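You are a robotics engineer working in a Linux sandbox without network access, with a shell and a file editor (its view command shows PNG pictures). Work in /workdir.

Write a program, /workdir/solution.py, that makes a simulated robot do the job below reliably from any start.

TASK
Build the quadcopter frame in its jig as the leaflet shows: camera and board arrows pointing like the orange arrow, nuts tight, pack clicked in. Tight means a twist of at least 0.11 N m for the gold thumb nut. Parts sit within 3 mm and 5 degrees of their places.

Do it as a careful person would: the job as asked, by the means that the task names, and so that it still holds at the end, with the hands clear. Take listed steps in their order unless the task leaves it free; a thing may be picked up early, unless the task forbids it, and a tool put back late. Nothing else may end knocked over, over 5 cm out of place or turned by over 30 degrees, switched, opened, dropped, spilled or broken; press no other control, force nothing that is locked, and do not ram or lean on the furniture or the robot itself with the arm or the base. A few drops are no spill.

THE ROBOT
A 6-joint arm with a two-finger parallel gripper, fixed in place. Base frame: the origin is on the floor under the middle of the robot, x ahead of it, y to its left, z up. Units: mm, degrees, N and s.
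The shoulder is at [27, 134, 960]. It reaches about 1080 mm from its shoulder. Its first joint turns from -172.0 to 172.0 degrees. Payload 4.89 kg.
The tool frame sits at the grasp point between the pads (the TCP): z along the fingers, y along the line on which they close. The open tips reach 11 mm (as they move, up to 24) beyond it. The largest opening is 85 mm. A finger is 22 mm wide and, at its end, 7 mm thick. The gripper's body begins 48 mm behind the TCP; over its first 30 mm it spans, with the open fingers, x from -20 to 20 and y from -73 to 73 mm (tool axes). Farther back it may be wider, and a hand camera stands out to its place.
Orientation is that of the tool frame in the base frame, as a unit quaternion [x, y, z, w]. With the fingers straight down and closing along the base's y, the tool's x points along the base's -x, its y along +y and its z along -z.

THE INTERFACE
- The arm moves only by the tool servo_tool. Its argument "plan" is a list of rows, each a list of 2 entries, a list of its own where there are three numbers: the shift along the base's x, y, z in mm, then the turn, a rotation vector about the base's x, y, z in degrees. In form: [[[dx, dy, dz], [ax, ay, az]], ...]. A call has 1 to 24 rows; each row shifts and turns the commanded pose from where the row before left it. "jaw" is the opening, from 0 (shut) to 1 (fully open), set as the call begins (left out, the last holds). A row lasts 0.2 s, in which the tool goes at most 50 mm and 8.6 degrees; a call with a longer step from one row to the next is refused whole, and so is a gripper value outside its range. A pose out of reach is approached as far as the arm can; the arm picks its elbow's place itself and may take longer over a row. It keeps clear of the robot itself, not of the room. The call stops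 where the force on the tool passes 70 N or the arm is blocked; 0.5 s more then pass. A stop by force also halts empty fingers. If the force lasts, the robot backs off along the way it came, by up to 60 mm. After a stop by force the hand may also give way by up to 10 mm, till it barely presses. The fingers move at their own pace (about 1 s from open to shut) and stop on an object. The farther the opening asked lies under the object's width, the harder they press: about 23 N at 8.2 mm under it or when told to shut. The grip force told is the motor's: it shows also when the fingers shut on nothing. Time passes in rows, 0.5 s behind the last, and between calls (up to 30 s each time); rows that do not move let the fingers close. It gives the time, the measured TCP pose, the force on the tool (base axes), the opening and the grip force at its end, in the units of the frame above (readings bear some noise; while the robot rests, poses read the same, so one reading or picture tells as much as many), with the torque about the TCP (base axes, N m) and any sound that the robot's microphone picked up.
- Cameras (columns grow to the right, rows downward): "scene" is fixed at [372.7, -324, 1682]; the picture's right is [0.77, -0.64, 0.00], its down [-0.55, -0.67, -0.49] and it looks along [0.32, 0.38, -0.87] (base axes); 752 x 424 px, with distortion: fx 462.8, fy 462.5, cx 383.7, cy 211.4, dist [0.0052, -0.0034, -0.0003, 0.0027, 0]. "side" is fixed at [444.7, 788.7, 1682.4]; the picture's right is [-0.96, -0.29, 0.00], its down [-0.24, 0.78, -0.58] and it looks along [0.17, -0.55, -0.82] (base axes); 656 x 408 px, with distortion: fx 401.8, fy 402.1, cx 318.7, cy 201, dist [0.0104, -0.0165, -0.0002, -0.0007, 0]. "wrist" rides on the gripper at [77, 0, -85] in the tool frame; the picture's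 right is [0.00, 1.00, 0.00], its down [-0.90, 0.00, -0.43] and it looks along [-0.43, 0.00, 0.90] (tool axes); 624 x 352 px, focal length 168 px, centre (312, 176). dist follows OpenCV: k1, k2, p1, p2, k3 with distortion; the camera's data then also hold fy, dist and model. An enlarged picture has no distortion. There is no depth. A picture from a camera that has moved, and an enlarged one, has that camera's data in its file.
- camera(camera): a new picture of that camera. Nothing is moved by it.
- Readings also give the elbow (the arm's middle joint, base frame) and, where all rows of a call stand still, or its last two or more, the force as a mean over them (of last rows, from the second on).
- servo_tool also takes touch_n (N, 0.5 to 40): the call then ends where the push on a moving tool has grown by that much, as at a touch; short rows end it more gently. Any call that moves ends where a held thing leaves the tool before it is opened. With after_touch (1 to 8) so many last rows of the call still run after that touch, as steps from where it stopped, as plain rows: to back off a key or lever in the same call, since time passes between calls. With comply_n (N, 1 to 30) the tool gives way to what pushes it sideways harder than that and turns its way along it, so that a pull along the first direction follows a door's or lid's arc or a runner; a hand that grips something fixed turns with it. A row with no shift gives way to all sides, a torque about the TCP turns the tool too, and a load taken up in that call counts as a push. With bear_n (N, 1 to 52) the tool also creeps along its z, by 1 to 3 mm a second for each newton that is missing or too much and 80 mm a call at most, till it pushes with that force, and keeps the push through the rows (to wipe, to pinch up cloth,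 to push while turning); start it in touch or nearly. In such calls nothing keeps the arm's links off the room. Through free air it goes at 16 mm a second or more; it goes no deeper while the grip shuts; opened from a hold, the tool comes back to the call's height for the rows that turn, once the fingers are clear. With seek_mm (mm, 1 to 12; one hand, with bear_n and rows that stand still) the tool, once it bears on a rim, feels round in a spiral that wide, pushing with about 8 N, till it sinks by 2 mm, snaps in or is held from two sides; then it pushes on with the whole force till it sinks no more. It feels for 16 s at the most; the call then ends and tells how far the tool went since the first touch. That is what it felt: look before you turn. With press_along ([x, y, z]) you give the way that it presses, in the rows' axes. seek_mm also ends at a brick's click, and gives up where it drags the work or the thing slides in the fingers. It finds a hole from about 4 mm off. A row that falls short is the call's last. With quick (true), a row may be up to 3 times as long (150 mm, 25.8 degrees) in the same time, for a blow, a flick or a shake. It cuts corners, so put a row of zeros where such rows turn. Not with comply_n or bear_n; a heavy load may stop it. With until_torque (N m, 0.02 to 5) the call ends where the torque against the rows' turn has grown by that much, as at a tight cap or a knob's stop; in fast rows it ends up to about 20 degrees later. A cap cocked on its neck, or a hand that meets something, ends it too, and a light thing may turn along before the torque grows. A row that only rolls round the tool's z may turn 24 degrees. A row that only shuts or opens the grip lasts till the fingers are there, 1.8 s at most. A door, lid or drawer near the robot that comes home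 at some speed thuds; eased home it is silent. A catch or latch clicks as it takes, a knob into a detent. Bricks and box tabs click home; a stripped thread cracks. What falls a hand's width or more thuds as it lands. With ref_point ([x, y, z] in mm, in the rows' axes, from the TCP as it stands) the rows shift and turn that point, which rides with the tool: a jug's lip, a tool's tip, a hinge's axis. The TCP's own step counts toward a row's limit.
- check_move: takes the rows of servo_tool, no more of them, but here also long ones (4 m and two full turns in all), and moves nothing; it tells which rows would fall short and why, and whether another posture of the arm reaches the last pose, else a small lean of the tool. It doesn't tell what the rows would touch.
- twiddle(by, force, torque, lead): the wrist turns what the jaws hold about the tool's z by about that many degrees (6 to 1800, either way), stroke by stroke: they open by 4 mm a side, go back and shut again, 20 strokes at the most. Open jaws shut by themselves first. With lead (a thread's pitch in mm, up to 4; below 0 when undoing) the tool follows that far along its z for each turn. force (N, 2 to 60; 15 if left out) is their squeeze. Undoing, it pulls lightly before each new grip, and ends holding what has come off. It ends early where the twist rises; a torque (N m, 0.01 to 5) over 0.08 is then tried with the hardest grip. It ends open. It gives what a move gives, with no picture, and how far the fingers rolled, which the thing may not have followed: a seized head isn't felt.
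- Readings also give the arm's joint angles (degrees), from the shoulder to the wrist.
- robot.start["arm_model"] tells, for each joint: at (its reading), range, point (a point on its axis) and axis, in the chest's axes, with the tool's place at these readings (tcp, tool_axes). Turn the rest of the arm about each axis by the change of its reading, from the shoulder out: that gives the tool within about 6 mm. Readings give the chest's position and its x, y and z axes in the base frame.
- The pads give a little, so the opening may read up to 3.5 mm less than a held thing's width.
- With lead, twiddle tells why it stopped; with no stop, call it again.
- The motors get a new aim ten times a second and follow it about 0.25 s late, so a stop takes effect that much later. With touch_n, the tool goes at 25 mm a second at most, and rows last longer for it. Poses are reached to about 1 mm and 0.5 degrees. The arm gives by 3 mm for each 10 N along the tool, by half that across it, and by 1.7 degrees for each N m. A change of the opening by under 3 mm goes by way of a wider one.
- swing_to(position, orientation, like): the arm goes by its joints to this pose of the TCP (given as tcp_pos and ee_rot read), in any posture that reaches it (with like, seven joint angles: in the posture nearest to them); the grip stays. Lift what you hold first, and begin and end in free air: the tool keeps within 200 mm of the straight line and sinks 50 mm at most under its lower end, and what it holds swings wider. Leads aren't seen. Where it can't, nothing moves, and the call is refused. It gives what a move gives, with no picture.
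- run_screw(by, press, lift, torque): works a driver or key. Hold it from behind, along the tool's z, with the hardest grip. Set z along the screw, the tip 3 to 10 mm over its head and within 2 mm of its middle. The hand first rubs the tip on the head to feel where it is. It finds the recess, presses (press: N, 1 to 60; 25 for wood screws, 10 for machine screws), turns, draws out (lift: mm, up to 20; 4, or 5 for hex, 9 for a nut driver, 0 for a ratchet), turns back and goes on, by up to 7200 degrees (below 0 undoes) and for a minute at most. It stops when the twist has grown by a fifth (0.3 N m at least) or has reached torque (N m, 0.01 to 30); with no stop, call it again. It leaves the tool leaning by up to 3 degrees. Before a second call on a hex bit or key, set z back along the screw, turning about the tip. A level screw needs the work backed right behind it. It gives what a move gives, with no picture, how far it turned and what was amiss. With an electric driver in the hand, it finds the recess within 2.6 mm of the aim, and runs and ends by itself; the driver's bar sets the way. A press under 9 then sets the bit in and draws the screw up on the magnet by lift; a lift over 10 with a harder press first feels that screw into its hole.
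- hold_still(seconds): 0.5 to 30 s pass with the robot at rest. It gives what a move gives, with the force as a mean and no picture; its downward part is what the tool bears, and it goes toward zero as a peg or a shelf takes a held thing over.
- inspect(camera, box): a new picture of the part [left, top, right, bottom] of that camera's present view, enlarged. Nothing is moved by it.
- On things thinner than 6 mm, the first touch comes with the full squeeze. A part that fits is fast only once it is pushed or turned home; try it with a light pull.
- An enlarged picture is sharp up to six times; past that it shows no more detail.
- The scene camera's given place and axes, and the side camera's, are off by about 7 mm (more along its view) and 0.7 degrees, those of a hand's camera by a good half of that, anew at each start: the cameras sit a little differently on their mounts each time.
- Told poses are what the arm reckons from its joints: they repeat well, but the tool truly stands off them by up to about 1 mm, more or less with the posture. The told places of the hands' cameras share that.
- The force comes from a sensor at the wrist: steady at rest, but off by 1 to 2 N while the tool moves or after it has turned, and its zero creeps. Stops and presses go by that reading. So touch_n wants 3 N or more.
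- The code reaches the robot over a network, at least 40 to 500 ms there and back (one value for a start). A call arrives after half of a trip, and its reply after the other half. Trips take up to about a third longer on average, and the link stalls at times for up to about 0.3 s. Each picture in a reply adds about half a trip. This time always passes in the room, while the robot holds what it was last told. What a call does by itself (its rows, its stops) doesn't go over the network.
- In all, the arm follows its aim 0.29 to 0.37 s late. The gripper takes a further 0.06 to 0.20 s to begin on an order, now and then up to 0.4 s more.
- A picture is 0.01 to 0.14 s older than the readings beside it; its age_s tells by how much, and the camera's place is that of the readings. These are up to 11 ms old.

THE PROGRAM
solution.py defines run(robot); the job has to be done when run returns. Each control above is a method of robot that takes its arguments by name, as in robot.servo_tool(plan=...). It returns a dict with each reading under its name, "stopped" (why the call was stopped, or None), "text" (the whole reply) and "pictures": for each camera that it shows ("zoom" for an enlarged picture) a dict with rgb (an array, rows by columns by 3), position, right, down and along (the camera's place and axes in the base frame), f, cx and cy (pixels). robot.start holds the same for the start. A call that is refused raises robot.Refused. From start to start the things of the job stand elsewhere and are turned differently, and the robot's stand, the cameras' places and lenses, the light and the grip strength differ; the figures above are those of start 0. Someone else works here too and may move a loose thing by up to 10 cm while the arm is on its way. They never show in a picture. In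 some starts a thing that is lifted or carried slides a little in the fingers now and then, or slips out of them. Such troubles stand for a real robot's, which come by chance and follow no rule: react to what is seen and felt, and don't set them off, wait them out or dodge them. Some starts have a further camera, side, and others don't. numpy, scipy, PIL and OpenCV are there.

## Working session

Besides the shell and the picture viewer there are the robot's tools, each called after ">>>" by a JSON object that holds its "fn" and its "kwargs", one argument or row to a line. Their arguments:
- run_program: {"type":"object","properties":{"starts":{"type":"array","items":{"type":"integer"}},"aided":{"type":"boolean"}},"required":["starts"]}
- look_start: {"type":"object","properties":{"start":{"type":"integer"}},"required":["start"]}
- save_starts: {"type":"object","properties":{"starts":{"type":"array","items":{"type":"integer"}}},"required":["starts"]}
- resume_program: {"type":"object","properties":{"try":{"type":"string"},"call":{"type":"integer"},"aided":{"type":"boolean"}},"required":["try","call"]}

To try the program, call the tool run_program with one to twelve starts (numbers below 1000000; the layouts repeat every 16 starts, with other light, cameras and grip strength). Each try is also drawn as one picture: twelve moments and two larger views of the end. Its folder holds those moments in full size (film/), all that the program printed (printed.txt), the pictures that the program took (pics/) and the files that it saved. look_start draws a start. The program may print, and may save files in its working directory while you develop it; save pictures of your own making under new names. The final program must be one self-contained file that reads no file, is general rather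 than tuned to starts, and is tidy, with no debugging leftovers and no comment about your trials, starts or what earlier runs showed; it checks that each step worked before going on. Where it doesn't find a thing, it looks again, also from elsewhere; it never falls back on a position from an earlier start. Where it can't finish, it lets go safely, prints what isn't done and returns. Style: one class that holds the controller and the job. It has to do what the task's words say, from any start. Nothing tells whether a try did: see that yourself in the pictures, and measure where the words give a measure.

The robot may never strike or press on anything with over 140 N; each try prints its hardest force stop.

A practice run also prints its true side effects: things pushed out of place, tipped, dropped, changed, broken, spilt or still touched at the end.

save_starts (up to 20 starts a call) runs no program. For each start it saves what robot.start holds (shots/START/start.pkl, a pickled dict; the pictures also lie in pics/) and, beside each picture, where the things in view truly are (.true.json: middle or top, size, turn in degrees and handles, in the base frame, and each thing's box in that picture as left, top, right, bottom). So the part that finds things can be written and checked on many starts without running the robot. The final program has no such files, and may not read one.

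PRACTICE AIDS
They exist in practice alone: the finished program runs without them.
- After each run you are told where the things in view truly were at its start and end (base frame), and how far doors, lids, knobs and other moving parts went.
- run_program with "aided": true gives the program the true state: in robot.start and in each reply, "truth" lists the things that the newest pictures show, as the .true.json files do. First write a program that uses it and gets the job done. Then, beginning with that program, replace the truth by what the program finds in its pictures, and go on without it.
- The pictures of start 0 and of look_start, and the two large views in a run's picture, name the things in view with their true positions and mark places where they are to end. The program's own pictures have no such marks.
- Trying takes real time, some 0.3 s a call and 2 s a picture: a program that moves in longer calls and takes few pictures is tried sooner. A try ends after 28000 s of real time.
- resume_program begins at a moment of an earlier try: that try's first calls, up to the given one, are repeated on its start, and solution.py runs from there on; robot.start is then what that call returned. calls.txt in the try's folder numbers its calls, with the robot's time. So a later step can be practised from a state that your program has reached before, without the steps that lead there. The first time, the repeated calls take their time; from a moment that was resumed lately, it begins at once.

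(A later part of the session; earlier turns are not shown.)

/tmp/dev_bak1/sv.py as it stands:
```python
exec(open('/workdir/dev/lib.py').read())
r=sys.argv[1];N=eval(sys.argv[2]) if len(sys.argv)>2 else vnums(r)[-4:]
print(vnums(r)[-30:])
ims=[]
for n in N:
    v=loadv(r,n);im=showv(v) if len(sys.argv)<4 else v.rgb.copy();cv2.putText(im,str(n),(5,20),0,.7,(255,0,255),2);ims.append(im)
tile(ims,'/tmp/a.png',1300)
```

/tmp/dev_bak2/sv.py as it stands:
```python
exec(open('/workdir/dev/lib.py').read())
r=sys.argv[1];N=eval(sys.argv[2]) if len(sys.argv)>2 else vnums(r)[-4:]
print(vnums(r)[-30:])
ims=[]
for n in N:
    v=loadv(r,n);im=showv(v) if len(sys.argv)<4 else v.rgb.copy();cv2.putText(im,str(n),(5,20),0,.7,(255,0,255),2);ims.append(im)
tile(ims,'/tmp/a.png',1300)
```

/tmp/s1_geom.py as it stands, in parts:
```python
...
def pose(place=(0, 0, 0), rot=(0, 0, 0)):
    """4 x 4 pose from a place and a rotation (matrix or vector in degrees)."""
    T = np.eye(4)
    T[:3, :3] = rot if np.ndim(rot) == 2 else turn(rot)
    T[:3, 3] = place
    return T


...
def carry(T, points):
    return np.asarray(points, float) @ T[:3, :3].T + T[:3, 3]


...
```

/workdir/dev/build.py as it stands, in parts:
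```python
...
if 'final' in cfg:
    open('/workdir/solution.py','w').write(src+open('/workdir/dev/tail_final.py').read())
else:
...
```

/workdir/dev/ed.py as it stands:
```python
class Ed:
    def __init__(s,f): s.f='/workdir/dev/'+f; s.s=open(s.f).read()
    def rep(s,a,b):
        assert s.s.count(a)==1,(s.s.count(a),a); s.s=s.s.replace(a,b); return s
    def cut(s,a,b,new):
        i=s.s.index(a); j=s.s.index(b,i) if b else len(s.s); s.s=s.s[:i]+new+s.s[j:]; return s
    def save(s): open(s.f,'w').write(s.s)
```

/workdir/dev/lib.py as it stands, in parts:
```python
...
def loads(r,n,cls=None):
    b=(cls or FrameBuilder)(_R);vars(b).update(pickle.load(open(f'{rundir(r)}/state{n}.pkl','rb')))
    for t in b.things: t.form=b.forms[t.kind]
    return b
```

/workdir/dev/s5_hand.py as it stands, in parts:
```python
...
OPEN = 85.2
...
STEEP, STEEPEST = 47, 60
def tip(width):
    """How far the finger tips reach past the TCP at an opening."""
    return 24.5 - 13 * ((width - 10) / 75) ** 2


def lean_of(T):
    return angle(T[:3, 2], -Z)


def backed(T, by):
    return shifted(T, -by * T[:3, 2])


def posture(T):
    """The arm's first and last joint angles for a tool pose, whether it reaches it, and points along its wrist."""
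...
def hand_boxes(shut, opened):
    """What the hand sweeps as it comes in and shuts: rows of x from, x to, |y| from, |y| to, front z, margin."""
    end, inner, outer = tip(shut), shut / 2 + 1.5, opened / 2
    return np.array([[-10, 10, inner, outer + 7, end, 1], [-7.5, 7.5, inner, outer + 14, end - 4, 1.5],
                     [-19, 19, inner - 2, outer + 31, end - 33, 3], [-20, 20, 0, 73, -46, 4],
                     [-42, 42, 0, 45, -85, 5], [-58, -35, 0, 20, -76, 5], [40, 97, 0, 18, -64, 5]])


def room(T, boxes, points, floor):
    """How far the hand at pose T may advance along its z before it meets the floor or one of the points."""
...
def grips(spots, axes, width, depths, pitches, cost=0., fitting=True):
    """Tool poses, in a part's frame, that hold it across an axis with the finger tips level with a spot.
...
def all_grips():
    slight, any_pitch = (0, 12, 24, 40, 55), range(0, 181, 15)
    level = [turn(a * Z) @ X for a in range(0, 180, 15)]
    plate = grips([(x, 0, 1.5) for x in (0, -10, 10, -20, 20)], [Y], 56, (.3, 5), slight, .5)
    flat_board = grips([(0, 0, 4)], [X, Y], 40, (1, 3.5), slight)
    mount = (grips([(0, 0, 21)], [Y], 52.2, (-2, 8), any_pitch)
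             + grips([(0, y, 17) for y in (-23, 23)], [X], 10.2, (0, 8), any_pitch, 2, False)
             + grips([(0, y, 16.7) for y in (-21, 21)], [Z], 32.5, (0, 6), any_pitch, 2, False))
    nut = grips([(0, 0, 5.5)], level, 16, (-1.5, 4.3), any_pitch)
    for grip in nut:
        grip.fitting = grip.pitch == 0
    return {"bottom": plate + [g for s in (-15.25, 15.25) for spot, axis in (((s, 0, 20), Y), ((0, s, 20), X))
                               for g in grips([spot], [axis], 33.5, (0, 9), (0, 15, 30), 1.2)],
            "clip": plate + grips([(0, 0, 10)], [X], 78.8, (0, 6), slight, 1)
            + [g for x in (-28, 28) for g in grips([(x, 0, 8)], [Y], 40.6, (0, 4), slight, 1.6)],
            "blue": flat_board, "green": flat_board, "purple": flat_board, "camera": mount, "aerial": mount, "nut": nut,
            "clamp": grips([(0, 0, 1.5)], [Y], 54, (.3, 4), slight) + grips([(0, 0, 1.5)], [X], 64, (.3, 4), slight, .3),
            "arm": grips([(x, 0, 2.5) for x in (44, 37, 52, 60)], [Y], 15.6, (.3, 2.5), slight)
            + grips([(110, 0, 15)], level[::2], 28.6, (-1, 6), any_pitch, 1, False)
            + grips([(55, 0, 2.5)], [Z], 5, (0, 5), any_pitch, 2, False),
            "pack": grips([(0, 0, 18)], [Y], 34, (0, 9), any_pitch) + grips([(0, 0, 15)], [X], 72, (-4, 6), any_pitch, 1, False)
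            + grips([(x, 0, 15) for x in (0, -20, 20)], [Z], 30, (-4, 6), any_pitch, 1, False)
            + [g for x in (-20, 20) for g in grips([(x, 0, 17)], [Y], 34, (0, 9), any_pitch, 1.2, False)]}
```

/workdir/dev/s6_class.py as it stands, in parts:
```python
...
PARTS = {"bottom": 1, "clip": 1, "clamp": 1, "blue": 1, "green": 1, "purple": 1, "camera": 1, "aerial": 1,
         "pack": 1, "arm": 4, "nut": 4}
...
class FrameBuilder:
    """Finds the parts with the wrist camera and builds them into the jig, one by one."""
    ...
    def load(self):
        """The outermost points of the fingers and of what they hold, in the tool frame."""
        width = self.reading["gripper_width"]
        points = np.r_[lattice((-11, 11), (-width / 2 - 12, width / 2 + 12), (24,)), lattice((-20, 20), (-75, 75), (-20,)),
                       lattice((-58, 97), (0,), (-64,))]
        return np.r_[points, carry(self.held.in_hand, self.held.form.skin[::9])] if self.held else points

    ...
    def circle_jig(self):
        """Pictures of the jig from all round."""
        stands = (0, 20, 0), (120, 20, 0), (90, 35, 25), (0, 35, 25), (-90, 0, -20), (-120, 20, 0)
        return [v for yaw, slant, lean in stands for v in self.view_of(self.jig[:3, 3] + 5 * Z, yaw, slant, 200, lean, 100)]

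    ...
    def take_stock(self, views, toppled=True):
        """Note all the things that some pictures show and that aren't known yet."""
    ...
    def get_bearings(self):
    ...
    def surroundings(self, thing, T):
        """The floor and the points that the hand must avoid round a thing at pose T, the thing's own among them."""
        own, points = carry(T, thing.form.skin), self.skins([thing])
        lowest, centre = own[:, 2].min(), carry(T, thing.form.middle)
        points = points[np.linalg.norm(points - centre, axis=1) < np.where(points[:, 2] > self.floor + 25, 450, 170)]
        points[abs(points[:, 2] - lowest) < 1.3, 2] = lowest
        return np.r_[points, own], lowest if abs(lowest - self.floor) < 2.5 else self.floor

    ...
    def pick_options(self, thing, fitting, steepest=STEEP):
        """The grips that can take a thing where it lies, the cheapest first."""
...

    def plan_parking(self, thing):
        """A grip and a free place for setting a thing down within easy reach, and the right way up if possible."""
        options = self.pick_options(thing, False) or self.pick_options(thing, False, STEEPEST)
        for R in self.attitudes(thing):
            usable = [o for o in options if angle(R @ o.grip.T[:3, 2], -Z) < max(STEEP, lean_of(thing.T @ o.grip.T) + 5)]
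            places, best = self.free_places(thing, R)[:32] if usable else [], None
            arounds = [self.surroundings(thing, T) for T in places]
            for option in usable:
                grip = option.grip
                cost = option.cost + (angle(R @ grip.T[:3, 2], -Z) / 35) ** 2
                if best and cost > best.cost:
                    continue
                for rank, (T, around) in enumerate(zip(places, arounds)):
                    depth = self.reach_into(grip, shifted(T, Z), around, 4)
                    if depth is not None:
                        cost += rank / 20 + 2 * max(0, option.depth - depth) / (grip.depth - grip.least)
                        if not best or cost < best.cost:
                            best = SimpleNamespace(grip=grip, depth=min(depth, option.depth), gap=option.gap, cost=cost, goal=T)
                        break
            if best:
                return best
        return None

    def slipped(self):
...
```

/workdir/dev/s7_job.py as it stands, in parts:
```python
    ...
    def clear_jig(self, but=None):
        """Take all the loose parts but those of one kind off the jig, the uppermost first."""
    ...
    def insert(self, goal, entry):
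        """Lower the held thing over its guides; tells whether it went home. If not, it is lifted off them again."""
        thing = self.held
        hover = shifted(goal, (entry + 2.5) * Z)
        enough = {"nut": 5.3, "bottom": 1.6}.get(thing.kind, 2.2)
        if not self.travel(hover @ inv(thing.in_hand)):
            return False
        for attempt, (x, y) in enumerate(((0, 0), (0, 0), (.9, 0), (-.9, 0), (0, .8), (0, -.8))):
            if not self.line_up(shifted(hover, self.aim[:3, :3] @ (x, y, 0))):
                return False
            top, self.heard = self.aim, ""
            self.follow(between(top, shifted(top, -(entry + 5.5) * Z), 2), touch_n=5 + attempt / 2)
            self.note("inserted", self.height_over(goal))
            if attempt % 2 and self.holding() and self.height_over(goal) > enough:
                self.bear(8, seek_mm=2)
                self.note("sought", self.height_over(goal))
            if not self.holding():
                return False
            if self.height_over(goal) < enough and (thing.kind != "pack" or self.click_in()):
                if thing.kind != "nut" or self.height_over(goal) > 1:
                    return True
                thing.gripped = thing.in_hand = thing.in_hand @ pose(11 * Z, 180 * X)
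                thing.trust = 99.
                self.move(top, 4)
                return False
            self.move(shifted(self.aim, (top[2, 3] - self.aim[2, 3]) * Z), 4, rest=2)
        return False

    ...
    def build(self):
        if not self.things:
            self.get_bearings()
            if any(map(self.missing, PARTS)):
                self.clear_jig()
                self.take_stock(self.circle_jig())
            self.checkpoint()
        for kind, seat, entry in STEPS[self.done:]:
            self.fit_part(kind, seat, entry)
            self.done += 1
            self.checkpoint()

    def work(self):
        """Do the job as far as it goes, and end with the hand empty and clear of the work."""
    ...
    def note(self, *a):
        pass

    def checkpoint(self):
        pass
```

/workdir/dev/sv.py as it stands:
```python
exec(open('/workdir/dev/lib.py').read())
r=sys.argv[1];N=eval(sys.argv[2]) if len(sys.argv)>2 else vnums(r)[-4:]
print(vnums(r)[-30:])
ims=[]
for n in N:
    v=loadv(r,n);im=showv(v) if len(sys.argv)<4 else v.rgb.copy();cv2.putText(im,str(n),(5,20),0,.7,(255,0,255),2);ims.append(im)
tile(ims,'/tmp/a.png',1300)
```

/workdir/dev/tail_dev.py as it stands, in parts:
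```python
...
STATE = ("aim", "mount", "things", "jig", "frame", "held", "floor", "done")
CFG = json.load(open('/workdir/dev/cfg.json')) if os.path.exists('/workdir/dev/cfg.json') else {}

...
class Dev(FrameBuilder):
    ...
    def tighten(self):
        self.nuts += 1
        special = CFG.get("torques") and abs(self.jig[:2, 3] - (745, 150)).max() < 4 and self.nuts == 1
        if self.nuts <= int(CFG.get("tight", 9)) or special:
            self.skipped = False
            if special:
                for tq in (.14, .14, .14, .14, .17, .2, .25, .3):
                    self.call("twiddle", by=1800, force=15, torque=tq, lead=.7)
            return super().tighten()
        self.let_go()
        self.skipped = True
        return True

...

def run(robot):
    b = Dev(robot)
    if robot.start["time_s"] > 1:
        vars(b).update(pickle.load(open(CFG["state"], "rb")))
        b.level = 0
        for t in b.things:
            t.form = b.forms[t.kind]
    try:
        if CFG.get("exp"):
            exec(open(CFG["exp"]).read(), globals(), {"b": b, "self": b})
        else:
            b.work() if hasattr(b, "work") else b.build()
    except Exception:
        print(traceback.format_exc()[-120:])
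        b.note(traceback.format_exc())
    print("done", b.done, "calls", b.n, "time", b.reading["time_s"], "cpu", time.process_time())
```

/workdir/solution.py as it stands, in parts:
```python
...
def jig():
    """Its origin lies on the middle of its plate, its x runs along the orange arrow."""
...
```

```bash
cd /workdir/dev; cat s3_see.py s4_find.py
```

```text
# ---------------------------------------------------------------- fitting shapes to pictures

STEPS_PER_SLOPE = 20000


def make_view(rgb, camera, f, cx, cy, blockers=None):
    """A picture with the pose of its camera and the solids that stand before it."""
    return SimpleNamespace(rgb=rgb, camera=camera, f=f, c=np.array([cx, cy], float), slopes={}, tints={},
                           size=np.array(rgb.shape[1::-1]), blockers=blockers, fresh=np.ones(rgb.shape[:2], np.float32))


def project(view, points):
    p = (points - view.camera[:3, 3]) @ view.camera[:3, :3]
    return view.c + view.f * p[..., :2] / np.maximum(p[..., 2:], 1.)


def rays(view, pixels):
    p = (np.asarray(pixels, float) - view.c) / view.f
    return unit(np.concatenate([p, np.ones(p.shape[:-1] + (1,))], -1) @ view.camera[:3, :3].T)


def on_level(view, pixels, z):
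    """Where the rays through some pixels meet the height z."""
    d = rays(view, pixels)
    return view.camera[:3, 3] + d * (z - view.camera[2, 3]) / np.minimum(d[..., 2:], -1e-3)


def slopes(view, level):
    """Colour gradients of a picture, on a scale that evens out light and dark; level 2 halves it, and so on."""
    if level not in view.slopes:
        image = np.log(view.rgb.astype(np.float32) + 30)
        if level > 1:
            image = cv2.resize(image, None, fx=1 / level, fy=1 / level, interpolation=cv2.INTER_AREA)
        image = cv2.GaussianBlur(image, (0, 0), .8 if level == 1 else .6)
        view.slopes[level] = [cv2.Sobel(image, cv2.CV_32F, k, 1 - k, scale=STEPS_PER_SLOPE / 8).astype(np.int16) for k in (1, 0)]
    return view.slopes[level]


def hidden(points, eye, solids, skin=.25):
    """Which points have one of the solids, less its outermost skin, between them and the eye."""
    result = np.zeros(len(points), bool)
    if solids is None or not len(solids) or not len(points):
        return result
    planes = solids.reshape(-1, 4).astype(np.float32)
    at_eye = (planes[:, :3] @ eye + planes[:, 3] + skin).astype(np.float32)[:, None]
    at_point = planes[:, :3] @ points.T.astype(np.float32) + planes[:, 3:] + np.float32(skin)
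    cross = at_point / (at_point - at_eye + np.float32(1e-9))
    size = (len(solids), FACES, len(points))
    enter = np.where(at_point > 0, np.where(at_eye > 0, np.float32(2), cross), np.float32(0)).reshape(size).max(1)
    leave = np.where((at_point <= 0) & (at_eye > 0), cross, np.float32(1)).reshape(size).min(1)
    return (enter < leave).any(0)


def contour(rows, eye):
    """The point of each edge that shows as a line from the eye, and how much that line counts."""
    at, tangent, n1, n2, radius, weight, side = (rows[:, :3], rows[:, 3:6], rows[:, 6:9], rows[:, 9:12],
                                                 rows[:, 12], rows[:, 13], rows[:, 14])
    sight = unit(eye - at)
    front1, front2 = (n1 * sight).sum(1) > .02, (n2 * sight).sum(1) > .02
    across = np.cross(tangent, sight)
    foreshortened = np.linalg.norm(across, axis=1)
    across = unit(across)
    outward = np.where(side != 0, side, np.sign((across * (n1 + n2)).sum(1)))
    crease = front1 & front2
    offset = np.where(crease[:, None], unit(n1 + n2), across * outward[:, None])
    weight = weight * foreshortened * (front1 | front2 | (side != 0)) * np.where(crease & (radius > .3), .3, 1)
    return at + radius[:, None] * offset, weight


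def outline_in(view, form, T, others=None, every=1):
    """The edge points of a shape at pose T that a view can show: rows, points, pixels, normals, weights."""
    rows = np.arange(0, len(form.edges), every)
    eye = view.camera[:3, 3]
    own_eye = carry(inv(T), eye)
    own, weight = contour(form.edges[rows], own_eye)
    points = carry(T, own)
    pixels = project(view, points)
    keep = (weight > 0) & (pixels > 3).all(1) & (pixels < view.size - 3).all(1)
    keep[keep] = ~hidden(own[keep], own_eye, form.solids)
    for solids in (view.blockers, others):
        keep[keep] = ~hidden(points[keep], eye, solids, -.3 if solids is view.blockers else .4)
    rows, points, pixels = rows[keep], points[keep], pixels[keep]
    along = unit(project(view, points + .1 * form.edges[rows, 3:6] @ T[:3, :3].T) - pixels)
    return rows, points, pixels, np.c_[-along[:, 1], along[:, 0]], weight[keep] * every


def edge_evidence(view, pixels, normals, level, reach):
    """Up to four image edges that cross each normal: their offsets in pixels and their strengths, 0 to 1."""
    steps = np.arange(-reach - 1, reach + 2, dtype=np.float32)
    where = (pixels[:, None] / level - .5 + steps[:, None] * normals[:, None]).astype(np.float32)
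    gx, gy = (cv2.remap(g, where, None, cv2.INTER_LINEAR) / np.float32(STEPS_PER_SLOPE) for g in slopes(view, level))
    nx, ny = (normals[:, k, None, None].astype(np.float32) for k in (0, 1))
    across, along = ((gx * nx + gy * ny) ** 2).sum(2), ((gy * nx - gx * ny) ** 2).sum(2)
    size = np.sqrt(across)
    before, here, after = size[:, :-2], size[:, 1:-1], size[:, 2:]
    strength = (across / (across + 4 * along + .028 ** 2))[:, 1:-1] * ((here >= before) & (here > after))
    strength *= cv2.remap(view.fresh, (where[:, 1:-1] + .5) * level - .5, None, cv2.INTER_NEAREST)
    offset = steps[1:-1] + np.clip(.5 * (after - before) / (2 * here - before - after + 1e-9), -.5, .5)
    best = np.argsort(-strength * (1 + .1 * np.minimum(here, 1)), axis=1)[:, :4]
    return np.take_along_axis(offset, best, 1) * level, np.take_along_axis(strength, best, 1)


def pull(view, points, normals):
    """How far each point's image goes along its normal, in pixels, per mm that the point moves."""
    R = view.camera[:3, :3]
    p = (points - view.camera[:3, 3]) @ R
    return np.c_[normals, -(normals * p[:, :2]).sum(1) / p[:, 2]] @ R.T * (view.f / p[:, 2:])


def measure(view, form, T, span, others=None, every=1):
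    """Edge candidates within span mm of a shape's outline, in mm, and how a move of the shape shifts that outline."""
    centre = carry(T, form.middle)
    depth = (centre - view.camera[:3, 3]) @ view.camera[:3, 2]
    if depth < 20:
        return None
    rows, points, pixels, normals, weight = outline_in(view, form, T, others, every)
    if len(rows) < 6:
        return None
    scale = view.f / depth
    level = 1 if span * scale < 11 else 2 if span * scale < 24 else 4
    offset, strength = edge_evidence(view, pixels, normals, level, max(3, int(span * scale / level)))
    g = pull(view, points, normals) / scale
    return SimpleNamespace(offset=offset / scale, strength=strength, weight=weight, grain=np.full(len(rows), level / scale),
                           J=np.c_[g, np.radians(np.cross(points - centre, g))], rows=rows, points=points)


def joined(items):
    return SimpleNamespace(**{k: np.concatenate([getattr(m, k) for m in items]) for k in vars(items[0])})


def matches(m, shift, blur):
    """For each outline point, once shifted: the offset of its likeliest image edge and that edge's merit."""
    merit = m.strength * np.exp(-.5 * (m.offset - shift[:, None]) ** 2 / (blur ** 2 + (.8 * m.grain[:, None]) ** 2))
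    pick = np.arange(len(shift)), merit.argmax(1)
    return m.offset[pick], merit[pick]


def settle(m, J, blurs, stiffness, rest):
    """Robust least squares for the step that lays the outline on image edges, with a spring towards rest."""
    step = np.zeros(J.shape[1])
    for blur in blurs:
        offset, merit = matches(m, J @ step, blur)
        w = m.weight * merit / (blur ** 2 + (.8 * m.grain) ** 2) / 20
        H = J.T @ (J * w[:, None]) + stiffness
        step = np.linalg.solve(H, J.T @ (w * offset) + stiffness @ rest)
    return step, H


def fit(form, T, views, span=4., slack=(10, 10, 10, 15, 15, 15), others=None, finest=.6, axes=np.eye(3)):
    """Refine the pose of a shape. slack tells how well it is known along and about the axes (mm, degrees)."""
    first, both = T, np.kron(np.eye(2), axes)
    stiffness = both @ np.diag(1 / np.square(slack, dtype=float)) @ both.T
    while True:
        last = span <= finest
        found = [measure(v, form, T, max(span, .6), others, 2 if span > 2 else 1) for v in views]
        found = [m for m in found if m]
        if not found:
            return SimpleNamespace(T=T, score=0., seen=0., doubt=99.)
        m, centre = joined(found), carry(T, form.middle)
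        rest = np.r_[carry(first, form.middle) - centre, turn_of(first @ inv(T))]
        step, H = settle(m, m.J, span * np.array([.5, .5, .4, .33, .27, .22]) * (.5 if last else 1), stiffness, rest)
        T = nudged(T, step, centre)
        if last:
            merit = matches(m, m.J @ step, .15)[1]
            lengthwise = abs(form.edges[m.rows, 3]) > .8
            shares = [(merit[k] @ m.weight[k] + .3) / (m.weight[k].sum() + 1) for k in (lengthwise, ~lengthwise)]
            return SimpleNamespace(T=T, score=float(np.sqrt(np.prod(shares))), seen=float(m.weight.sum()),
                                   doubt=float(np.sqrt(np.trace(np.linalg.inv(H)[:3, :3]))))
        span *= .6


def sunk(form, T, views):
    """How strongly some views speak for (above 0) or against the countersinks being on the underside at pose T."""
    facing = [v for v in views if unit(v.camera[:3, 3] - T[:3, 3]) @ T[:3, 2] < -.3]
    found = [m for m in (measure(v, form.underside, T, 1) for v in facing) if m]
    return sum((matches(m, 0 * m.weight, .1)[1] - .28) @ m.weight for m in found)

# ---------------------------------------------------------------- finding things anywhere
# Pictures are swept through a grid of cells over the table. Each cell gathers how well the views
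# show an edge of each direction, and each colour, there; a shape is then slid over that grid.

CELL, BINS, LAYERS = 3., 8, 24

# Hue and its tolerance in degrees, and the least saturation.
COLOURS = {"red": (4, 14, .45), "orange": (22, 11, .45), "yellow": (45, 12, .3), "green": (150, 40, .25),
           "blue": (218, 16, .55), "navy": (226, 20, .3), "purple": (272, 22, .3)}
TINTS = list(COLOURS) + ["dark", "copper"]


def tints(rgb):
    """How much each pixel is of each tint, 0 to 1."""
    hue, saturation, value = cv2.split(cv2.cvtColor(rgb.astype(np.float32) + 1, cv2.COLOR_RGB2HSV))
    maps = [np.clip(1.5 - abs(wrap(hue - h)) / dh, 0, 1) * np.clip((saturation - s) / .1 + .5, 0, 1)
            for h, dh, s in COLOURS.values()]
    glare = np.clip(1.5 - abs(hue - 57) / 7, 0, 1) * np.clip((saturation - .12) / .1, 0, 1) * (value > 215)
    maps[TINTS.index("yellow")] = np.maximum(maps[TINTS.index("yellow")], glare)
    dark = np.clip((.8 - value / np.percentile(value[::4, ::4], 60)) / .2, 0, 1) * np.clip((.55 - saturation) / .1, 0, 1)
    copper = np.clip(1.5 - abs(wrap(hue - 20)) / 18, 0, 1) * np.clip((saturation - .25) / .15, 0, 1)
    return maps + [cv2.dilate(m.astype(np.float32), np.ones((n, n))) for m, n in ((dark, 3), (copper, 5))]


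def edge_maps(rgb, fresh):
    """How clearly an edge of each direction runs near each pixel, less what mere texture would give."""
    image = cv2.GaussianBlur(np.log(rgb.astype(np.float32) + 30), (0, 0), .7)
    gx, gy = (cv2.Sobel(image, cv2.CV_32F, k, 1 - k, scale=1 / 8) for k in (1, 0))
    xx, xy, yy = (cv2.GaussianBlur((a * b).sum(2), (0, 0), .7) for a, b in ((gx, gx), (gx, gy), (gy, gy)))
    power = xx + yy + .025 ** 2
    near = cv2.getStructuringElement(cv2.MORPH_ELLIPSE, (5, 5))
    maps = [cv2.dilate(np.maximum(((xx - yy) * math.cos(a) + 2 * xy * math.sin(a)) / power, 0) ** 3 * fresh, near)
            for a in np.arange(BINS) * 2 * math.pi / BINS]
    texture = .5 * sum(maps) / BINS
    return [np.maximum(m - texture, 0) for m in maps]


def sweep(views, low, high, floor):
    """The grid of evidence between two corners: layers of height, channels, rows, columns."""
    low, high = np.asarray(low[:2], float), np.asarray(high[:2], float)
    size = tuple(int(n) for n in (high - low) / CELL + 1)
    total = np.zeros((LAYERS, size[1], size[0], BINS + len(TINTS) + 1), np.uint16)
    for view in views:
        eye = view.camera[:3, 3]
        ground = on_level(view, np.array(corners(.5, .5)) * view.size + view.size / 2, floor)[:, :2]
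        a, b = np.maximum(ground.min(0), low - 60), np.minimum(ground.max(0), high + 60)
        if (b - a < 20).any():
            continue
        xs, ys = np.meshgrid(np.arange(a[0], b[0]), np.arange(a[1], b[1]))
        pixels = project(view, np.dstack([xs, ys, 0 * xs + floor])).astype(np.float32)
        blur = max(.3, .4 * view.f / (eye[2] - floor))
        flat = cv2.remap(cv2.GaussianBlur(view.rgb, (0, 0), blur), pixels - .5, None, cv2.INTER_LINEAR,
                         borderMode=cv2.BORDER_REFLECT)
        inside = ((pixels > 3) & (pixels < view.size - 3)).all(2).astype(np.float32)
        fresh = cv2.remap(view.fresh, pixels - .5, None, cv2.INTER_NEAREST)
        maps = edge_maps(flat, fresh) + [m * fresh for m in tints(flat)] + [1]
        stack = np.dstack([cv2.convertScaleAbs(cv2.blur(m * inside, (3, 3)), alpha=255) for m in maps])
        for layer in range(LAYERS):
            k = (eye[2] - floor) / (eye[2] - floor - layer * CELL)
            to_flat = np.c_[np.eye(2) * k * CELL, eye[:2] + k * (low - eye[:2]) - a]
            total[layer] += cv2.warpAffine(stack, to_flat, size, flags=cv2.INTER_NEAREST | cv2.WARP_INVERSE_MAP)
    cells = np.empty((LAYERS, total.shape[3] - 1, size[1], size[0]), np.uint8)
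    for layer, sums in zip(cells, total):
        layer[:] = (sums[..., :-1] / (sums[..., -1:] / np.float32(255) + .1)).transpose(2, 0, 1)
    return SimpleNamespace(cells=cells, corner=np.r_[low, floor])


def stencil(form, R, count=56):
    """Some edge points of a shape that is turned by R and seen from above, and their tangents."""
    T = pose(-R @ form.middle, R)
    T[2, 3] = -(form.skin @ R[2]).min()
    above = make_view(np.zeros((2000, 2000, 0)), pose((0, -300 * (form.reach > 250), 1500), (180, 0, 0)), 1500, 1000, 1000)
    rows, points, _, _, weight = outline_in(above, form, T)
    weight = weight * (points[:, 2] < (LAYERS - 1) * CELL)
    pick = np.searchsorted(weight.cumsum(), (np.arange(count) + .5) / count * weight.sum())
    return T, points[pick], form.edges[rows[pick], 3:6] @ R.T


def slide(grid, form, how, count):
    """The likeliest poses of a shape in a grid, among the ways in which it may lie."""
    layers, _, height, width = grid.cells.shape
    margin = int(form.reach / CELL + 2) * (width + 1)
    flat = np.zeros((layers, BINS + 1, height * width + 2 * margin), np.uint16)
    for k, channel in enumerate([*range(BINS), BINS + TINTS.index(how.tint)]):
        flat[:, k, margin:-margin] = grid.cells[:, channel].reshape(layers, -1)
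    best, which, poses = np.zeros(height * width, np.uint16), np.zeros(height * width, np.int32), []
    for lean in how.leans:
        T, points, tangents = stencil(form, turn(lean))
        points = np.r_[points, carry(T, how.spots)]
        for yaw in np.linspace(0, form.period, int(form.period * form.reach / 320) + 4, endpoint=False):
            R = turn(yaw * Z)
            t = tangents @ R.T
            bins = np.round((np.arctan2(t[:, 1], t[:, 0]) / math.pi + .5) * BINS).astype(int) % BINS
            channel = list(bins) + [BINS] * len(how.spots)
            for lift in how.lifts:
                cell = np.round((points @ R.T + lift * Z) / CELL).astype(int)
                score = np.zeros_like(best)
                for c, z, at in zip(channel, cell[:, 2].clip(0, layers - 1), margin + cell[:, 1] * width + cell[:, 0]):
                    score += flat[z, c, at:at + len(score)]
                np.putmask(which, score > best, len(poses))
                np.maximum(best, score, out=best)
                poses.append(pose(lift * Z, R) @ T)
    best, found = best.reshape(height, width).astype(float), []
    for _ in range(count):
        y, x = np.unravel_index(best.argmax(), best.shape)
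        found.append(shifted(poses[which[y * width + x]], grid.corner + (x * CELL, y * CELL, 0)))
        for r, share in ((2, 0), (int(form.reach * .6 / CELL) + 2, .93)):
            best[max(y - r, 0):y + r + 1, max(x - r, 0):x + r + 1] *= share
    return found


def samples(views, tint, points, pixels=None):
    """How much some points, or else some pixels, are of a tint in each of the views that hold them."""
    found = []
    for view in views:
        if tint not in view.tints:
            view.tints.update(zip(TINTS, ((255 * m).astype(np.uint8) for m in tints(view.rgb))))
        where = project(view, points) if pixels is None else pixels
        x, y = where[((where > 0) & (where < view.size)).all(1)].astype(int).T
        found += list(view.tints[tint][y, x] / 255)
    return found


def tinted(form, how, T, views):
    """How well a shape at pose T stands out by its tint, 0 to 1: its spots show it and its surroundings don't."""
    inner, outer = samples(views, how.tint, carry(T, how.spots)), []
    for view in views:
        skin = project(view, carry(T, form.skin))
        rim = cv2.convexHull(skin.astype(np.float32))[:, 0]
        scale = view.f / np.linalg.norm(carry(T, form.middle) - view.camera[:3, 3])
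        outer += samples([view], how.tint, None, np.vstack([rim + unit(rim - skin.mean(0)) * out * scale for out in (6, 14)]))
    if not inner or not outer:
        return 1.
    return min(1, np.mean(inner) / .5) * min(1, 1.25 - 1.25 * np.mean(outer) * (how.tint not in ("navy", "dark")))


def claim(views, form, T, whole=False):
    """Mark the outline of a known thing in some views, or the whole of it, so that it counts less for others."""
    for view in views:
        if whole:
            cv2.fillConvexPoly(view.fresh, cv2.convexHull(project(view, carry(T, form.skin)).astype(np.int32)), .2)
            continue
        _, _, pixels, normals, _ = outline_in(view, form, T)
        along = normals[:, ::-1] * (4, -4)
        cv2.polylines(view.fresh, np.stack([pixels - along, pixels + along], 1).astype(np.int32), False, .2, 4)


def nearest_views(views, form, T, count=4):
    """The views that hold most of a shape."""
    def worth(view):
        pixels = project(view, carry(T, form.skin[::7]))
        share = ((pixels > 0) & (pixels < view.size)).all(1).mean()
        return share * view.f / np.linalg.norm(carry(T, form.middle) - view.camera[:3, 3])
    return [v for v in sorted(views, key=worth, reverse=True)[:count] if worth(v) > 0]


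def search(grid, form, views, tries, others=None, toppled=False):
    """Fits of a shape at its likeliest places in a grid, the best first, each with its merit."""
    fits = []
    for how, T in [(how, T) for how in form.ways + [form.toppled][:int(toppled)] for T in slide(grid, form, how, tries)]:
        near = nearest_views(views, form, T)
        found = fit(form, T, near, 6, form.slack, others, 1.5)
        if found.score > .25:
            found = max(found, fit(form, found.T, near, 4, form.slack, others, 1.5), key=lambda f: f.score)
        found.merit = found.score * tinted(form, how, found.T, near) * min(1, found.seen / form.reach / 4)
        fits.append(found)
    return sorted(fits, key=lambda f: -f.merit)
```

```bash
cd /workdir; ls; ls runs | tail -30; df -h . | tail -1; nproc; free -m
```

```text
dev
pics
runs
shots
solution.py
start0
013_start4
013_start5
013_start6
013_start7
013_start8
013_start9
014_start0
014_start14
015_start14
016_start14
017_start0
017_start14
017_start2
017_start6
018_start101
018_start102
018_start103
018_start104
018_start105
018_start106
018_start107
018_start108
018_start109
018_start111
018_start112
018_start115
019_start101
019_start108
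019_start112
019_start115
/dev/vda        252G  2.9G   79G   4% /
2
               total        used        free      shared  buff/cache   available
Mem:            3984         347        3571          13         290        3637
Swap:              0           0           0
```

```bash
cd /workdir/dev; cat > t15.py <<'EOF'
exec(open('/workdir/dev/lib.py').read())
b=loads('019_start115',416)
t=[t for t in b.things if t.kind=='aerial'][0]
ar=b.surroundings(t,t.T);print(ar[1],carry(t.T,t.form.skin)[:,2].min(),t.T)
fine=np.arange(0,181,5)
G=[]
for z in (10,17,24,28):
    G+=grips([(0, y, z) for y in (-23, 23)], [X], 10.2, (0, 8), fine, 2, False)
whip = pose((0, 0, 10.5), (0, -60, 0))
G+=grips([carry(whip,(0,0,59))],[Y],15.6,(0,6),fine,2,False)
G+=grips([carry(whip,(0,0,59))],[whip[:3,0]],15.6,(0,6),fine,2,False)
for g in G:
    T=t.T@g.T
    if lean_of(T)<66 and posture(T).stretch<812 and abs(posture(T).last)<160:
        r=room(T,hand_boxes(g.width,min(OPEN,g.width+5)),*ar)
        if r>-2: print('   w',g.width,'spot',carry(g.T,(0,0,tip(g.width))).round(0),'pitch',g.pitch,'lean %.0f'%lean_of(T),'stretch %.0f %.0f last %.0f'%(posture(T).stretch,posture(backed(T,25)).stretch,posture(T).last),'room %.1f'%r,'least',g.least)
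EOF
python t15.py; python sv.py 019_start115 | tail -1; grep -n "aerial" ../runs/019_start115/log.txt | head -20
```

```text
739.6611734107054 739.6611734107054 [[  -0.47    0.83    0.3  1022.97]
 [  -0.7    -0.56    0.45 -342.51]
 [   0.54    0.      0.84  742.02]
 [   0.      0.      0.      1.  ]]
   w 10.2 spot [  0. -23.  17.] pitch 40 lean 50 stretch 795 782 last -8 room 1.6 least 0
   w 10.2 spot [  0. -23.  17.] pitch 35 lean 46 stretch 807 796 last -5 room 5.7 least 0
   w 10.2 spot [  0. -23.  24.] pitch 40 lean 50 stretch 796 783 last -8 room 14.4 least 0
   w 10.2 spot [  0. -23.  24.] pitch 35 lean 46 stretch 808 797 last -4 room 14.3 least 0
   w 10.2 spot [  0. -23.  28.] pitch 60 lean 65 stretch 771 752 last 159 room 3.7 least 0
   w 10.2 spot [  0. -23.  28.] pitch 45 lean 54 stretch 786 772 last -12 room 0.9 least 0
   w 10.2 spot [  0. -23.  28.] pitch 40 lean 50 stretch 796 784 last -8 room 19.6 least 0
   w 10.2 spot [  0. -23.  28.] pitch 35 lean 46 stretch 808 798 last -4 room 19.2 least 0
[411, 416, 418, 420, 422, 424, 426, 428, 430, 432, 434, 436, 438, 440, 442, 444, 446, 448, 450, 452, 454, 456, 458, 460, 462, 464, 466, 468, 470, 472]
3:  47   67.3 recognised <clamp [ 864.4 -102.9  759.4] yaw 90 tilt 1> <purple [ 784.1 -278.6  758.8] yaw -90 tilt 0> <clip [632.8 -24.4 759.3] yaw 90 tilt 29> <bottom [591.9 217.2 779.9] yaw 75 tilt 1>? <blue [ 864.3 -195.8  759. ] yaw -0 tilt 1>? <green [ 864.  -278.7  759. ] yaw 90 tilt 0>? <pack [ 697.2 -210.2  761.8] yaw 167 tilt 7>? <camera [902.4  84.1 755.9] yaw -162 tilt 0>? <aerial [1041.9 -312.3  748.5] yaw -124 tilt 32>?
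5:  51   94.5   best_fit <aerial [1041.9 -312.3  748.5] yaw -124 tilt 32> (<..>,<..>) 25 -> <fit 0.71 m0.71 seen934 [[1022.97 -342.51  742.02] [ -35.   -18.8 -119.9]]>
6:  51   94.5 examine <aerial [1041.9 -312.3  748.5] yaw -124 tilt 32> [[785.08  89.63 870.33] [155.9  90.    0. ]] -> True <aerial [1043.3 -312.3  748.1] yaw -124 tilt 33>
268: 416  761.3   loose_ones aerial -> (<aerial [1043.3 -312.3  748.1] yaw -124 tilt 33>)
269: 420  768.5     best_fit <aerial [1043.3 -312.3  748.1] yaw -124 tilt 33> (<..>,<..>) 25 -> <fit 0.70 m0.70 seen877 [[1023.01 -342.57  742.18] [ -35.4  -18.7 -119.9]]>
270: 420  768.5   examine <aerial [1043.3 -312.3  748.1] yaw -124 tilt 33> [[796.28  99.24 841.77] [   0.4 -179.3    0.1]] -> True <aerial [1043.4 -312.4  748.1] yaw -124 tilt 33>
271: 420  768.5     plan_parking <aerial [1043.4 -312.4  748.1] yaw -124 tilt 33> -> None
272: 420  768.5   park <aerial [1043.4 -312.4  748.1] yaw -124 tilt 33> -> None
273: 420  768.5   loose_ones aerial -> (<aerial [1043.4 -312.4  748.1] yaw -124 tilt 33>)
274: 424  774.1     best_fit <aerial [1043.4 -312.4  748.1] yaw -124 tilt 33> (<..>,<..>) 25 -> <fit 0.69 m0.69 seen877 [[1022.38 -342.03  742.4 ] [ -35.4  -18.6 -120. ]]>
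275: 424  774.1   examine <aerial [1043.4 -312.4  748.1] yaw -124 tilt 33> [[1003.04 -299.5   821.68] [ -0.  150.9 -12.3]] -> True <aerial [1042.8 -311.9  748.4] yaw -124 tilt 33>
276: 424  774.1     plan_parking <aerial [1042.8 -311.9  748.4] yaw -124 tilt 33> -> None
277: 424  774.1   park <aerial [1042.8 -311.9  748.4] yaw -124 tilt 33> -> None
278: 424  774.1   loose_ones aerial -> (<aerial [1042.8 -311.9  748.4] yaw -124 tilt 33>)
279: 428  779.8     best_fit <aerial [1042.8 -311.9  748.4] yaw -124 tilt 33> (<..>,<..>) 25 -> <fit 0.70 m0.70 seen878 [[1022.93 -342.61  742.12] [ -35.4  -18.8 -119.9]]>
280: 428  779.8   examine <aerial [1042.8 -311.9  748.4] yaw -124 tilt 33> [[1003.06 -299.51  821.7 ] [  0.  150.9 -12.3]] -> True <aerial [1043.3 -312.4  748.1] yaw -124 tilt 33>
281: 428  779.8     plan_parking <aerial [1043.3 -312.4  748.1] yaw -124 tilt 33> -> None
282: 428  779.8   park <aerial [1043.3 -312.4  748.1] yaw -124 tilt 33> -> None
283: 428  779.8   loose_ones aerial -> (<aerial [1043.3 -312.4  748.1] yaw -124 tilt 33>)
284: 432  785.5     best_fit <aerial [1043.3 -312.4  748.1] yaw -124 tilt 33> (<..>,<..>) 25 -> <fit 0.68 m0.68 seen877 [[1022.17 -342.24  742.38] [ -35.4  -18.5 -119.9]]>
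```

```bash
cd /workdir/dev; cat > /tmp/e.py <<'EOF'
import sys; sys.path.insert(0,'/workdir/dev')
from ed import Ed
e=Ed('s5_hand.py')
e.rep("""+ grips([(0, y, 17) for y in (-23, 23)], [X], 10.2, (0, 8), any_pitch, 2, False)""",
"""+ grips([(0, y, z) for y in (-23, 23) for z in (17, 25)], [X], 10.2, (0, 8), np.arange(0, 181, 7.5), 2, False)""")
e.save()
e=Ed('s6_class.py')
e.rep('''    def plan_parking(self, thing):
        """A grip and a free place for setting a thing down within easy reach, and the right way up if possible."""
        options = self.pick_options(thing, False) or self.pick_options(thing, False, STEEPEST)
''','''    def plan_parking(self, thing, steepest=STEEP):
        """A grip and a free place for setting a thing down within easy reach, and the right way up if possible."""
        options = self.pick_options(thing, False, steepest)
''')
e.rep('''            if best:
                return best
        return None
''','''            if best:
                return best
        return self.plan_parking(thing, STEEPEST) if steepest < STEEPEST else None
''')
e.save()
e=Ed('s7_job.py')
e.rep('{"nut": 5.3,','{"nut": 5.7,')
e.save()
e=Ed('tail_dev.py')
e.rep("CFG = json.load(open('/workdir/dev/cfg.json')) if os.path.exists('/workdir/dev/cfg.json') else {}","CFG = __CFG__")
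e.rep('''exec(open(CFG["exp"]).read(), globals()''','''exec(CFG["exp"], globals()''')
e.rep('''pickle.load(open(CFG["state"], "rb"))''','''pickle.loads(bytes.fromhex(CFG["state"]))''')
e.rep('''special = CFG.get("torques") and abs(self.jig[:2, 3] - (745, 150)).max() < 4 and self.nuts == 1''','''special = CFG.get("torques") and self.nuts == 1''')
e.save()
open('/workdir/dev/build.py','w').write('''import glob,sys,json,re
src="".join(open(f).read()+("\\n" if not f.endswith(('s6_class.py','s7_job.py')) else "") for f in sorted(glob.glob('/workdir/dev/s[0-7]_*.py')))
cfg=dict(a.split('=',1) for a in sys.argv[1:])
if 'final' in cfg:
    src=src[:src.index("\\n    def note(self")]
    src="".join(l for l in src.splitlines(True) if not re.match(r"\\s*self\\.(note|checkpoint)\\(",l))
    src=src.replace("STEPS[self.done:]:\\n            self.fit_part","STEPS:\\n            self.fit_part")
    open('/workdir/solution.py','w').write(src+open('/workdir/dev/tail_final.py').read())
else:
    if 'stop' in cfg: cfg['stop']=int(cfg['stop'])
    if 'trace' in cfg: cfg['trace']=cfg['trace'].split(',')
    if 'exp' in cfg: cfg['exp']=open(cfg['exp']).read()
    if 'state' in cfg:
        r,n=cfg['state'].split(':'); cfg['state']=open(glob.glob(f'/workdir/runs/{r}*/state{n}.pkl')[0],'rb').read().hex()
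    open('/workdir/solution.py','w').write(src+open('/workdir/dev/tail_dev.py').read().replace('__CFG__',repr(cfg)))
compile(open('/workdir/solution.py').read(),'solution.py','exec')
''')
open('/workdir/dev/tail_final.py','w').write('''

def run(robot):
    FrameBuilder(robot).work()
''')
e=Ed('s7_job.py')
e.rep('''        if not self.things:
            self.get_bearings()
            if any(map(self.missing, PARTS)):
                self.clear_jig()
                self.take_stock(self.circle_jig())
            self.checkpoint()
''','''        self.get_bearings()
        if any(map(self.missing, PARTS)):
            self.clear_jig()
            self.take_stock(self.circle_jig())
        self.checkpoint()
''')
e.save()
EOF
python /tmp/e.py; cat > t14.py <<'EOF'
exec(open('/workdir/dev/lib.py').read())
b=loads('019_start115',416)
t=[t for t in b.things if t.kind=='aerial'][0]
t0=time.time();p=b.plan_parking(t);print(p.grip.pitch,p.grip.width,p.depth,p.gap,lean_of(t.T@p.grip.T),p.goal,lean_of(p.goal@p.grip.T),time.time()-t0)
EOF
python t14.py; python tp.py "[3,0,11]"; grep -n "recognised\|bottom\|clip" ../runs/019_start101/log.txt | cut -c1-330 | head -40
```

```text
37.5 10.2 8 7 48.1436133861638 [[  -0.42    0.86    0.27  640.37]
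 [  -0.72   -0.5     0.47 -427.71]
 [   0.54   -0.      0.84  742.32]
 [   0.      0.      0.      1.  ]] 48.2625350138965 0.24202656745910645
1:  47   79.0 recognised <leaflet [1028.5  104.8  870.2] yaw -88 tilt 0> <board tray [ 796.9 -140.2  753.1] yaw -90 tilt 0>
2:  47   79.0 recognised <arm tray [793.8 461.6 748.1] yaw -84 tilt 0> <plate tray [607.4 152.  749.1] yaw 90 tilt 0>
3:  47   79.0 recognised <clamp [864.3 -52.1 759.6] yaw 90 tilt 0> <purple [ 784.6 -228.1  758.6] yaw -90 tilt 0> <camera [803.8 263.2 756.1] yaw -87 tilt 0> <pack [ 971.  -200.4  754.9] yaw 99 tilt 6>? <aerial [ 600.1 -161.4  747.7] yaw 43 tilt 33>? <clip [686.7 106.7 762.6] yaw 9 tilt 11>? <bottom [616.1 264.4 778. ] yaw 144 t
4:  47   79.0 recognised <nut [ 720.4 -236.9  751.2] yaw 75 tilt 1> <nut [760.4 -51.9 751.5] yaw -1 tilt 2> <nut [706.4  11.9 745.2] yaw -78 tilt 2>? <arm [867.8 598.6 767.1] yaw 155 tilt 11>? <arm [695.3 565.2 765.7] yaw 41 tilt 0>? <arm [645.  449.5 762.5] yaw 35 tilt 3>? <arm [865.6 431.8 775.9] yaw 174 tilt 1>?
16:  71  140.7   best_fit <clip [686.7 106.7 762.6] yaw 9 tilt 11> (<..>,<..>) 25 -> <fit 0.65 m0.65 seen1861 [[686.64 105.12 755.5 ] [-10.8   2.4   8.9]]>
17:  71  140.7 examine <clip [686.7 106.7 762.6] yaw 9 tilt 11> [[706.39  11.75 807.25] [155.9  90.    0. ]] -> True <clip [686.8 106.4 762.4] yaw 9 tilt 11>
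18:  75  147.6   best_fit <bottom [616.1 264.4 778. ] yaw 144 tilt 20> (<..>,<..>) 25 -> <fit 0.67 m0.67 seen1814 [[620.25 270.62 756.46] [ -6.5 -25.6 142.3]]>
19:  75  147.6 examine <bottom [616.1 264.4 778. ] yaw 144 tilt 20> [[686.8  106.65 824.52] [155.9  90.   -0. ]] -> True <bottom [616.1 264.1 777.6] yaw 144 tilt 20>
28:  96  187.6   best_fit <clip [686.8 106.4 762.4] yaw 9 tilt 11> (<..>,<..>) 25 -> <fit 0.67 m0.67 seen1678 [[686.41 105.23 755.26] [-10.9   2.2   8.9]]>
29:  96  187.6 examine <clip [686.8 106.4 762.4] yaw 9 tilt 11> [[687.21 109.13 776.21] [  13.8 -176.3   16.7]] -> True <clip [686.6 106.6 762.1] yaw 9 tilt 11>
30:  96  187.6   plan_parking <clip [686.6 106.6 762.1] yaw 9 tilt 11> -> <plan w78.8 at[ 0.  0. 24.] pitch0 d6.0 gap7 c1.1>
32: 102  200.8   pick <clip [686.6 106.6 762.1] yaw 9 tilt 11> <plan w78.8 at[ 0.  0. 24.] pitch0 d6.0 gap7 c1.1> -> True
35: 107  215.0 park <clip [686.6 106.6 762.1] yaw 9 tilt 11> -> None
36: 111  223.5   best_fit <bottom [616.1 264.1 777.6] yaw 144 tilt 20> (<..>,<..>) 25 -> <fit 0.68 m0.68 seen1604 [[619.92 270.69 756.34] [ -6.7 -25.5 142.3]]>
37: 111  223.5 examine <bottom [616.1 264.1 777.6] yaw 144 tilt 20> [[624.27 274.47 803.59] [-80.3 156.6   5.2]] -> True <bottom [615.8 264.2 777.5] yaw 144 tilt 20>
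38: 111  223.5   plan_parking <bottom [615.8 264.2 777.5] yaw 144 tilt 20> -> <plan w33.5 at[  0. -21.  42.] pitch15 d9.0 gap7 c1.4>
40: 117  234.9   pick <bottom [615.8 264.2 777.5] yaw 144 tilt 20> <plan w33.5 at[  0. -21.  42.] pitch15 d9.0 gap7 c1.4> -> True
42: 121  246.1 park <bottom [615.8 264.2 777.5] yaw 144 tilt 20> -> None
50: 148  308.9 recognised <nut [695.7 234.5 752.3] yaw 180 tilt 1>?
63: 168  355.3   loose_ones bottom -> (<bottom [601.6 566.4 762.3] yaw 90 tilt 0>)
64: 172  361.6     best_fit <bottom [601.6 566.4 762.3] yaw 90 tilt 0> (<..>,<..>) 25 -> <fit 0.73 m0.73 seen1596 [[602.54 567.15 739.82] [ 0.  -0.1 89.9]]>
65: 172  361.6   examine <bottom [601.6 566.4 762.3] yaw 90 tilt 0> [[616.86 566.26 783.08] [  0.3 179.9   0.2]] -> True <bottom [602.5 567.1 762.3] yaw 90 tilt 0>
67: 178  372.4   pick <bottom [602.5 567.1 762.3] yaw 90 tilt 0> <plan w33.5 at[  0. -15.  43.] pitch0 d9.0 gap7 c1.2> -> True
78: 200  415.8 fit_part bottom [[0. 0. 0.] [0. 0. 0.]] 5.50 -> None
244: 427  881.2   loose_ones clip -> (<clip [ 682.9 -345.9  753.8] yaw 180 tilt 0>)
245: 431  889.0     best_fit <clip [ 682.9 -345.9  753.8] yaw 180 tilt 0> (<..>,<..>) 25 -> <fit 0.76 m0.76 seen1697 [[ 683.39 -344.54  739.87] [ -0.4   0.1 179.9]]>
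246: 431  889.0   examine <clip [ 682.9 -345.9  753.8] yaw 180 tilt 0> [[ 682.91 -345.92  767.89] [  0.3 179.9   0.2]] -> True <clip [ 683.4 -344.5  746.9] yaw 180 tilt 0>
248: 437  901.2   pick <clip [ 683.4 -344.5  746.9] yaw 180 tilt 0> <plan w78.8 at[ 0.  0. 24.] pitch0 d6.0 gap7 c1.1> -> True
255: 444  915.0 fit_part clip [[ 0.  0. 36.] [0. 0. 0.]] 10 -> NoneTraceback (most recent call last):
  File "/workdir/dev/tp.py", line 35, in <module>
    try: b.build()
         ~~~~~~~^^
  File "/workdir/dev/s6_class.py", line 728, in build
  File "/workdir/dev/s6_class.py", line 268, in get_bearings
    self.find_jig()
    ~~~~~~~~~~~~~^^
  File "/workdir/dev/s6_class.py", line 163, in find_jig
    views += self.view_of(np.array([x + 170., y, self.floor]), 0, 27, 450, 15, 190)
             ~~~~~~~~~~~~^^^^^^^^^^^^^^^^^^^^^^^^^^^^^^^^^^^^^^^^^^^^^^^^^^^^^^^^^^
  File "/workdir/dev/s6_class.py", line 152, in view_of
    self.travel(target)
    ~~~~~~~~~~~^^^^^^^^
  File "/workdir/dev/s6_class.py", line 114, in travel
    if self.follow(self.route(target), width):
       ~~~~~~~~~~~^^^^^^^^^^^^^^^^^^^^^^^^^^^
  File "/workdir/dev/s6_class.py", line 54, in follow
    reply = self.call("servo_tool", plan=plan, **options)
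  File "/workdir/dev/s6_class.py", line 36, in call
    reply = getattr(self.robot, name)(**arguments)
            ~~~~~~~^^^^^^^^^^^^^^^^^^
AttributeError: type object 'R' has no attribute 'servo_tool'
```

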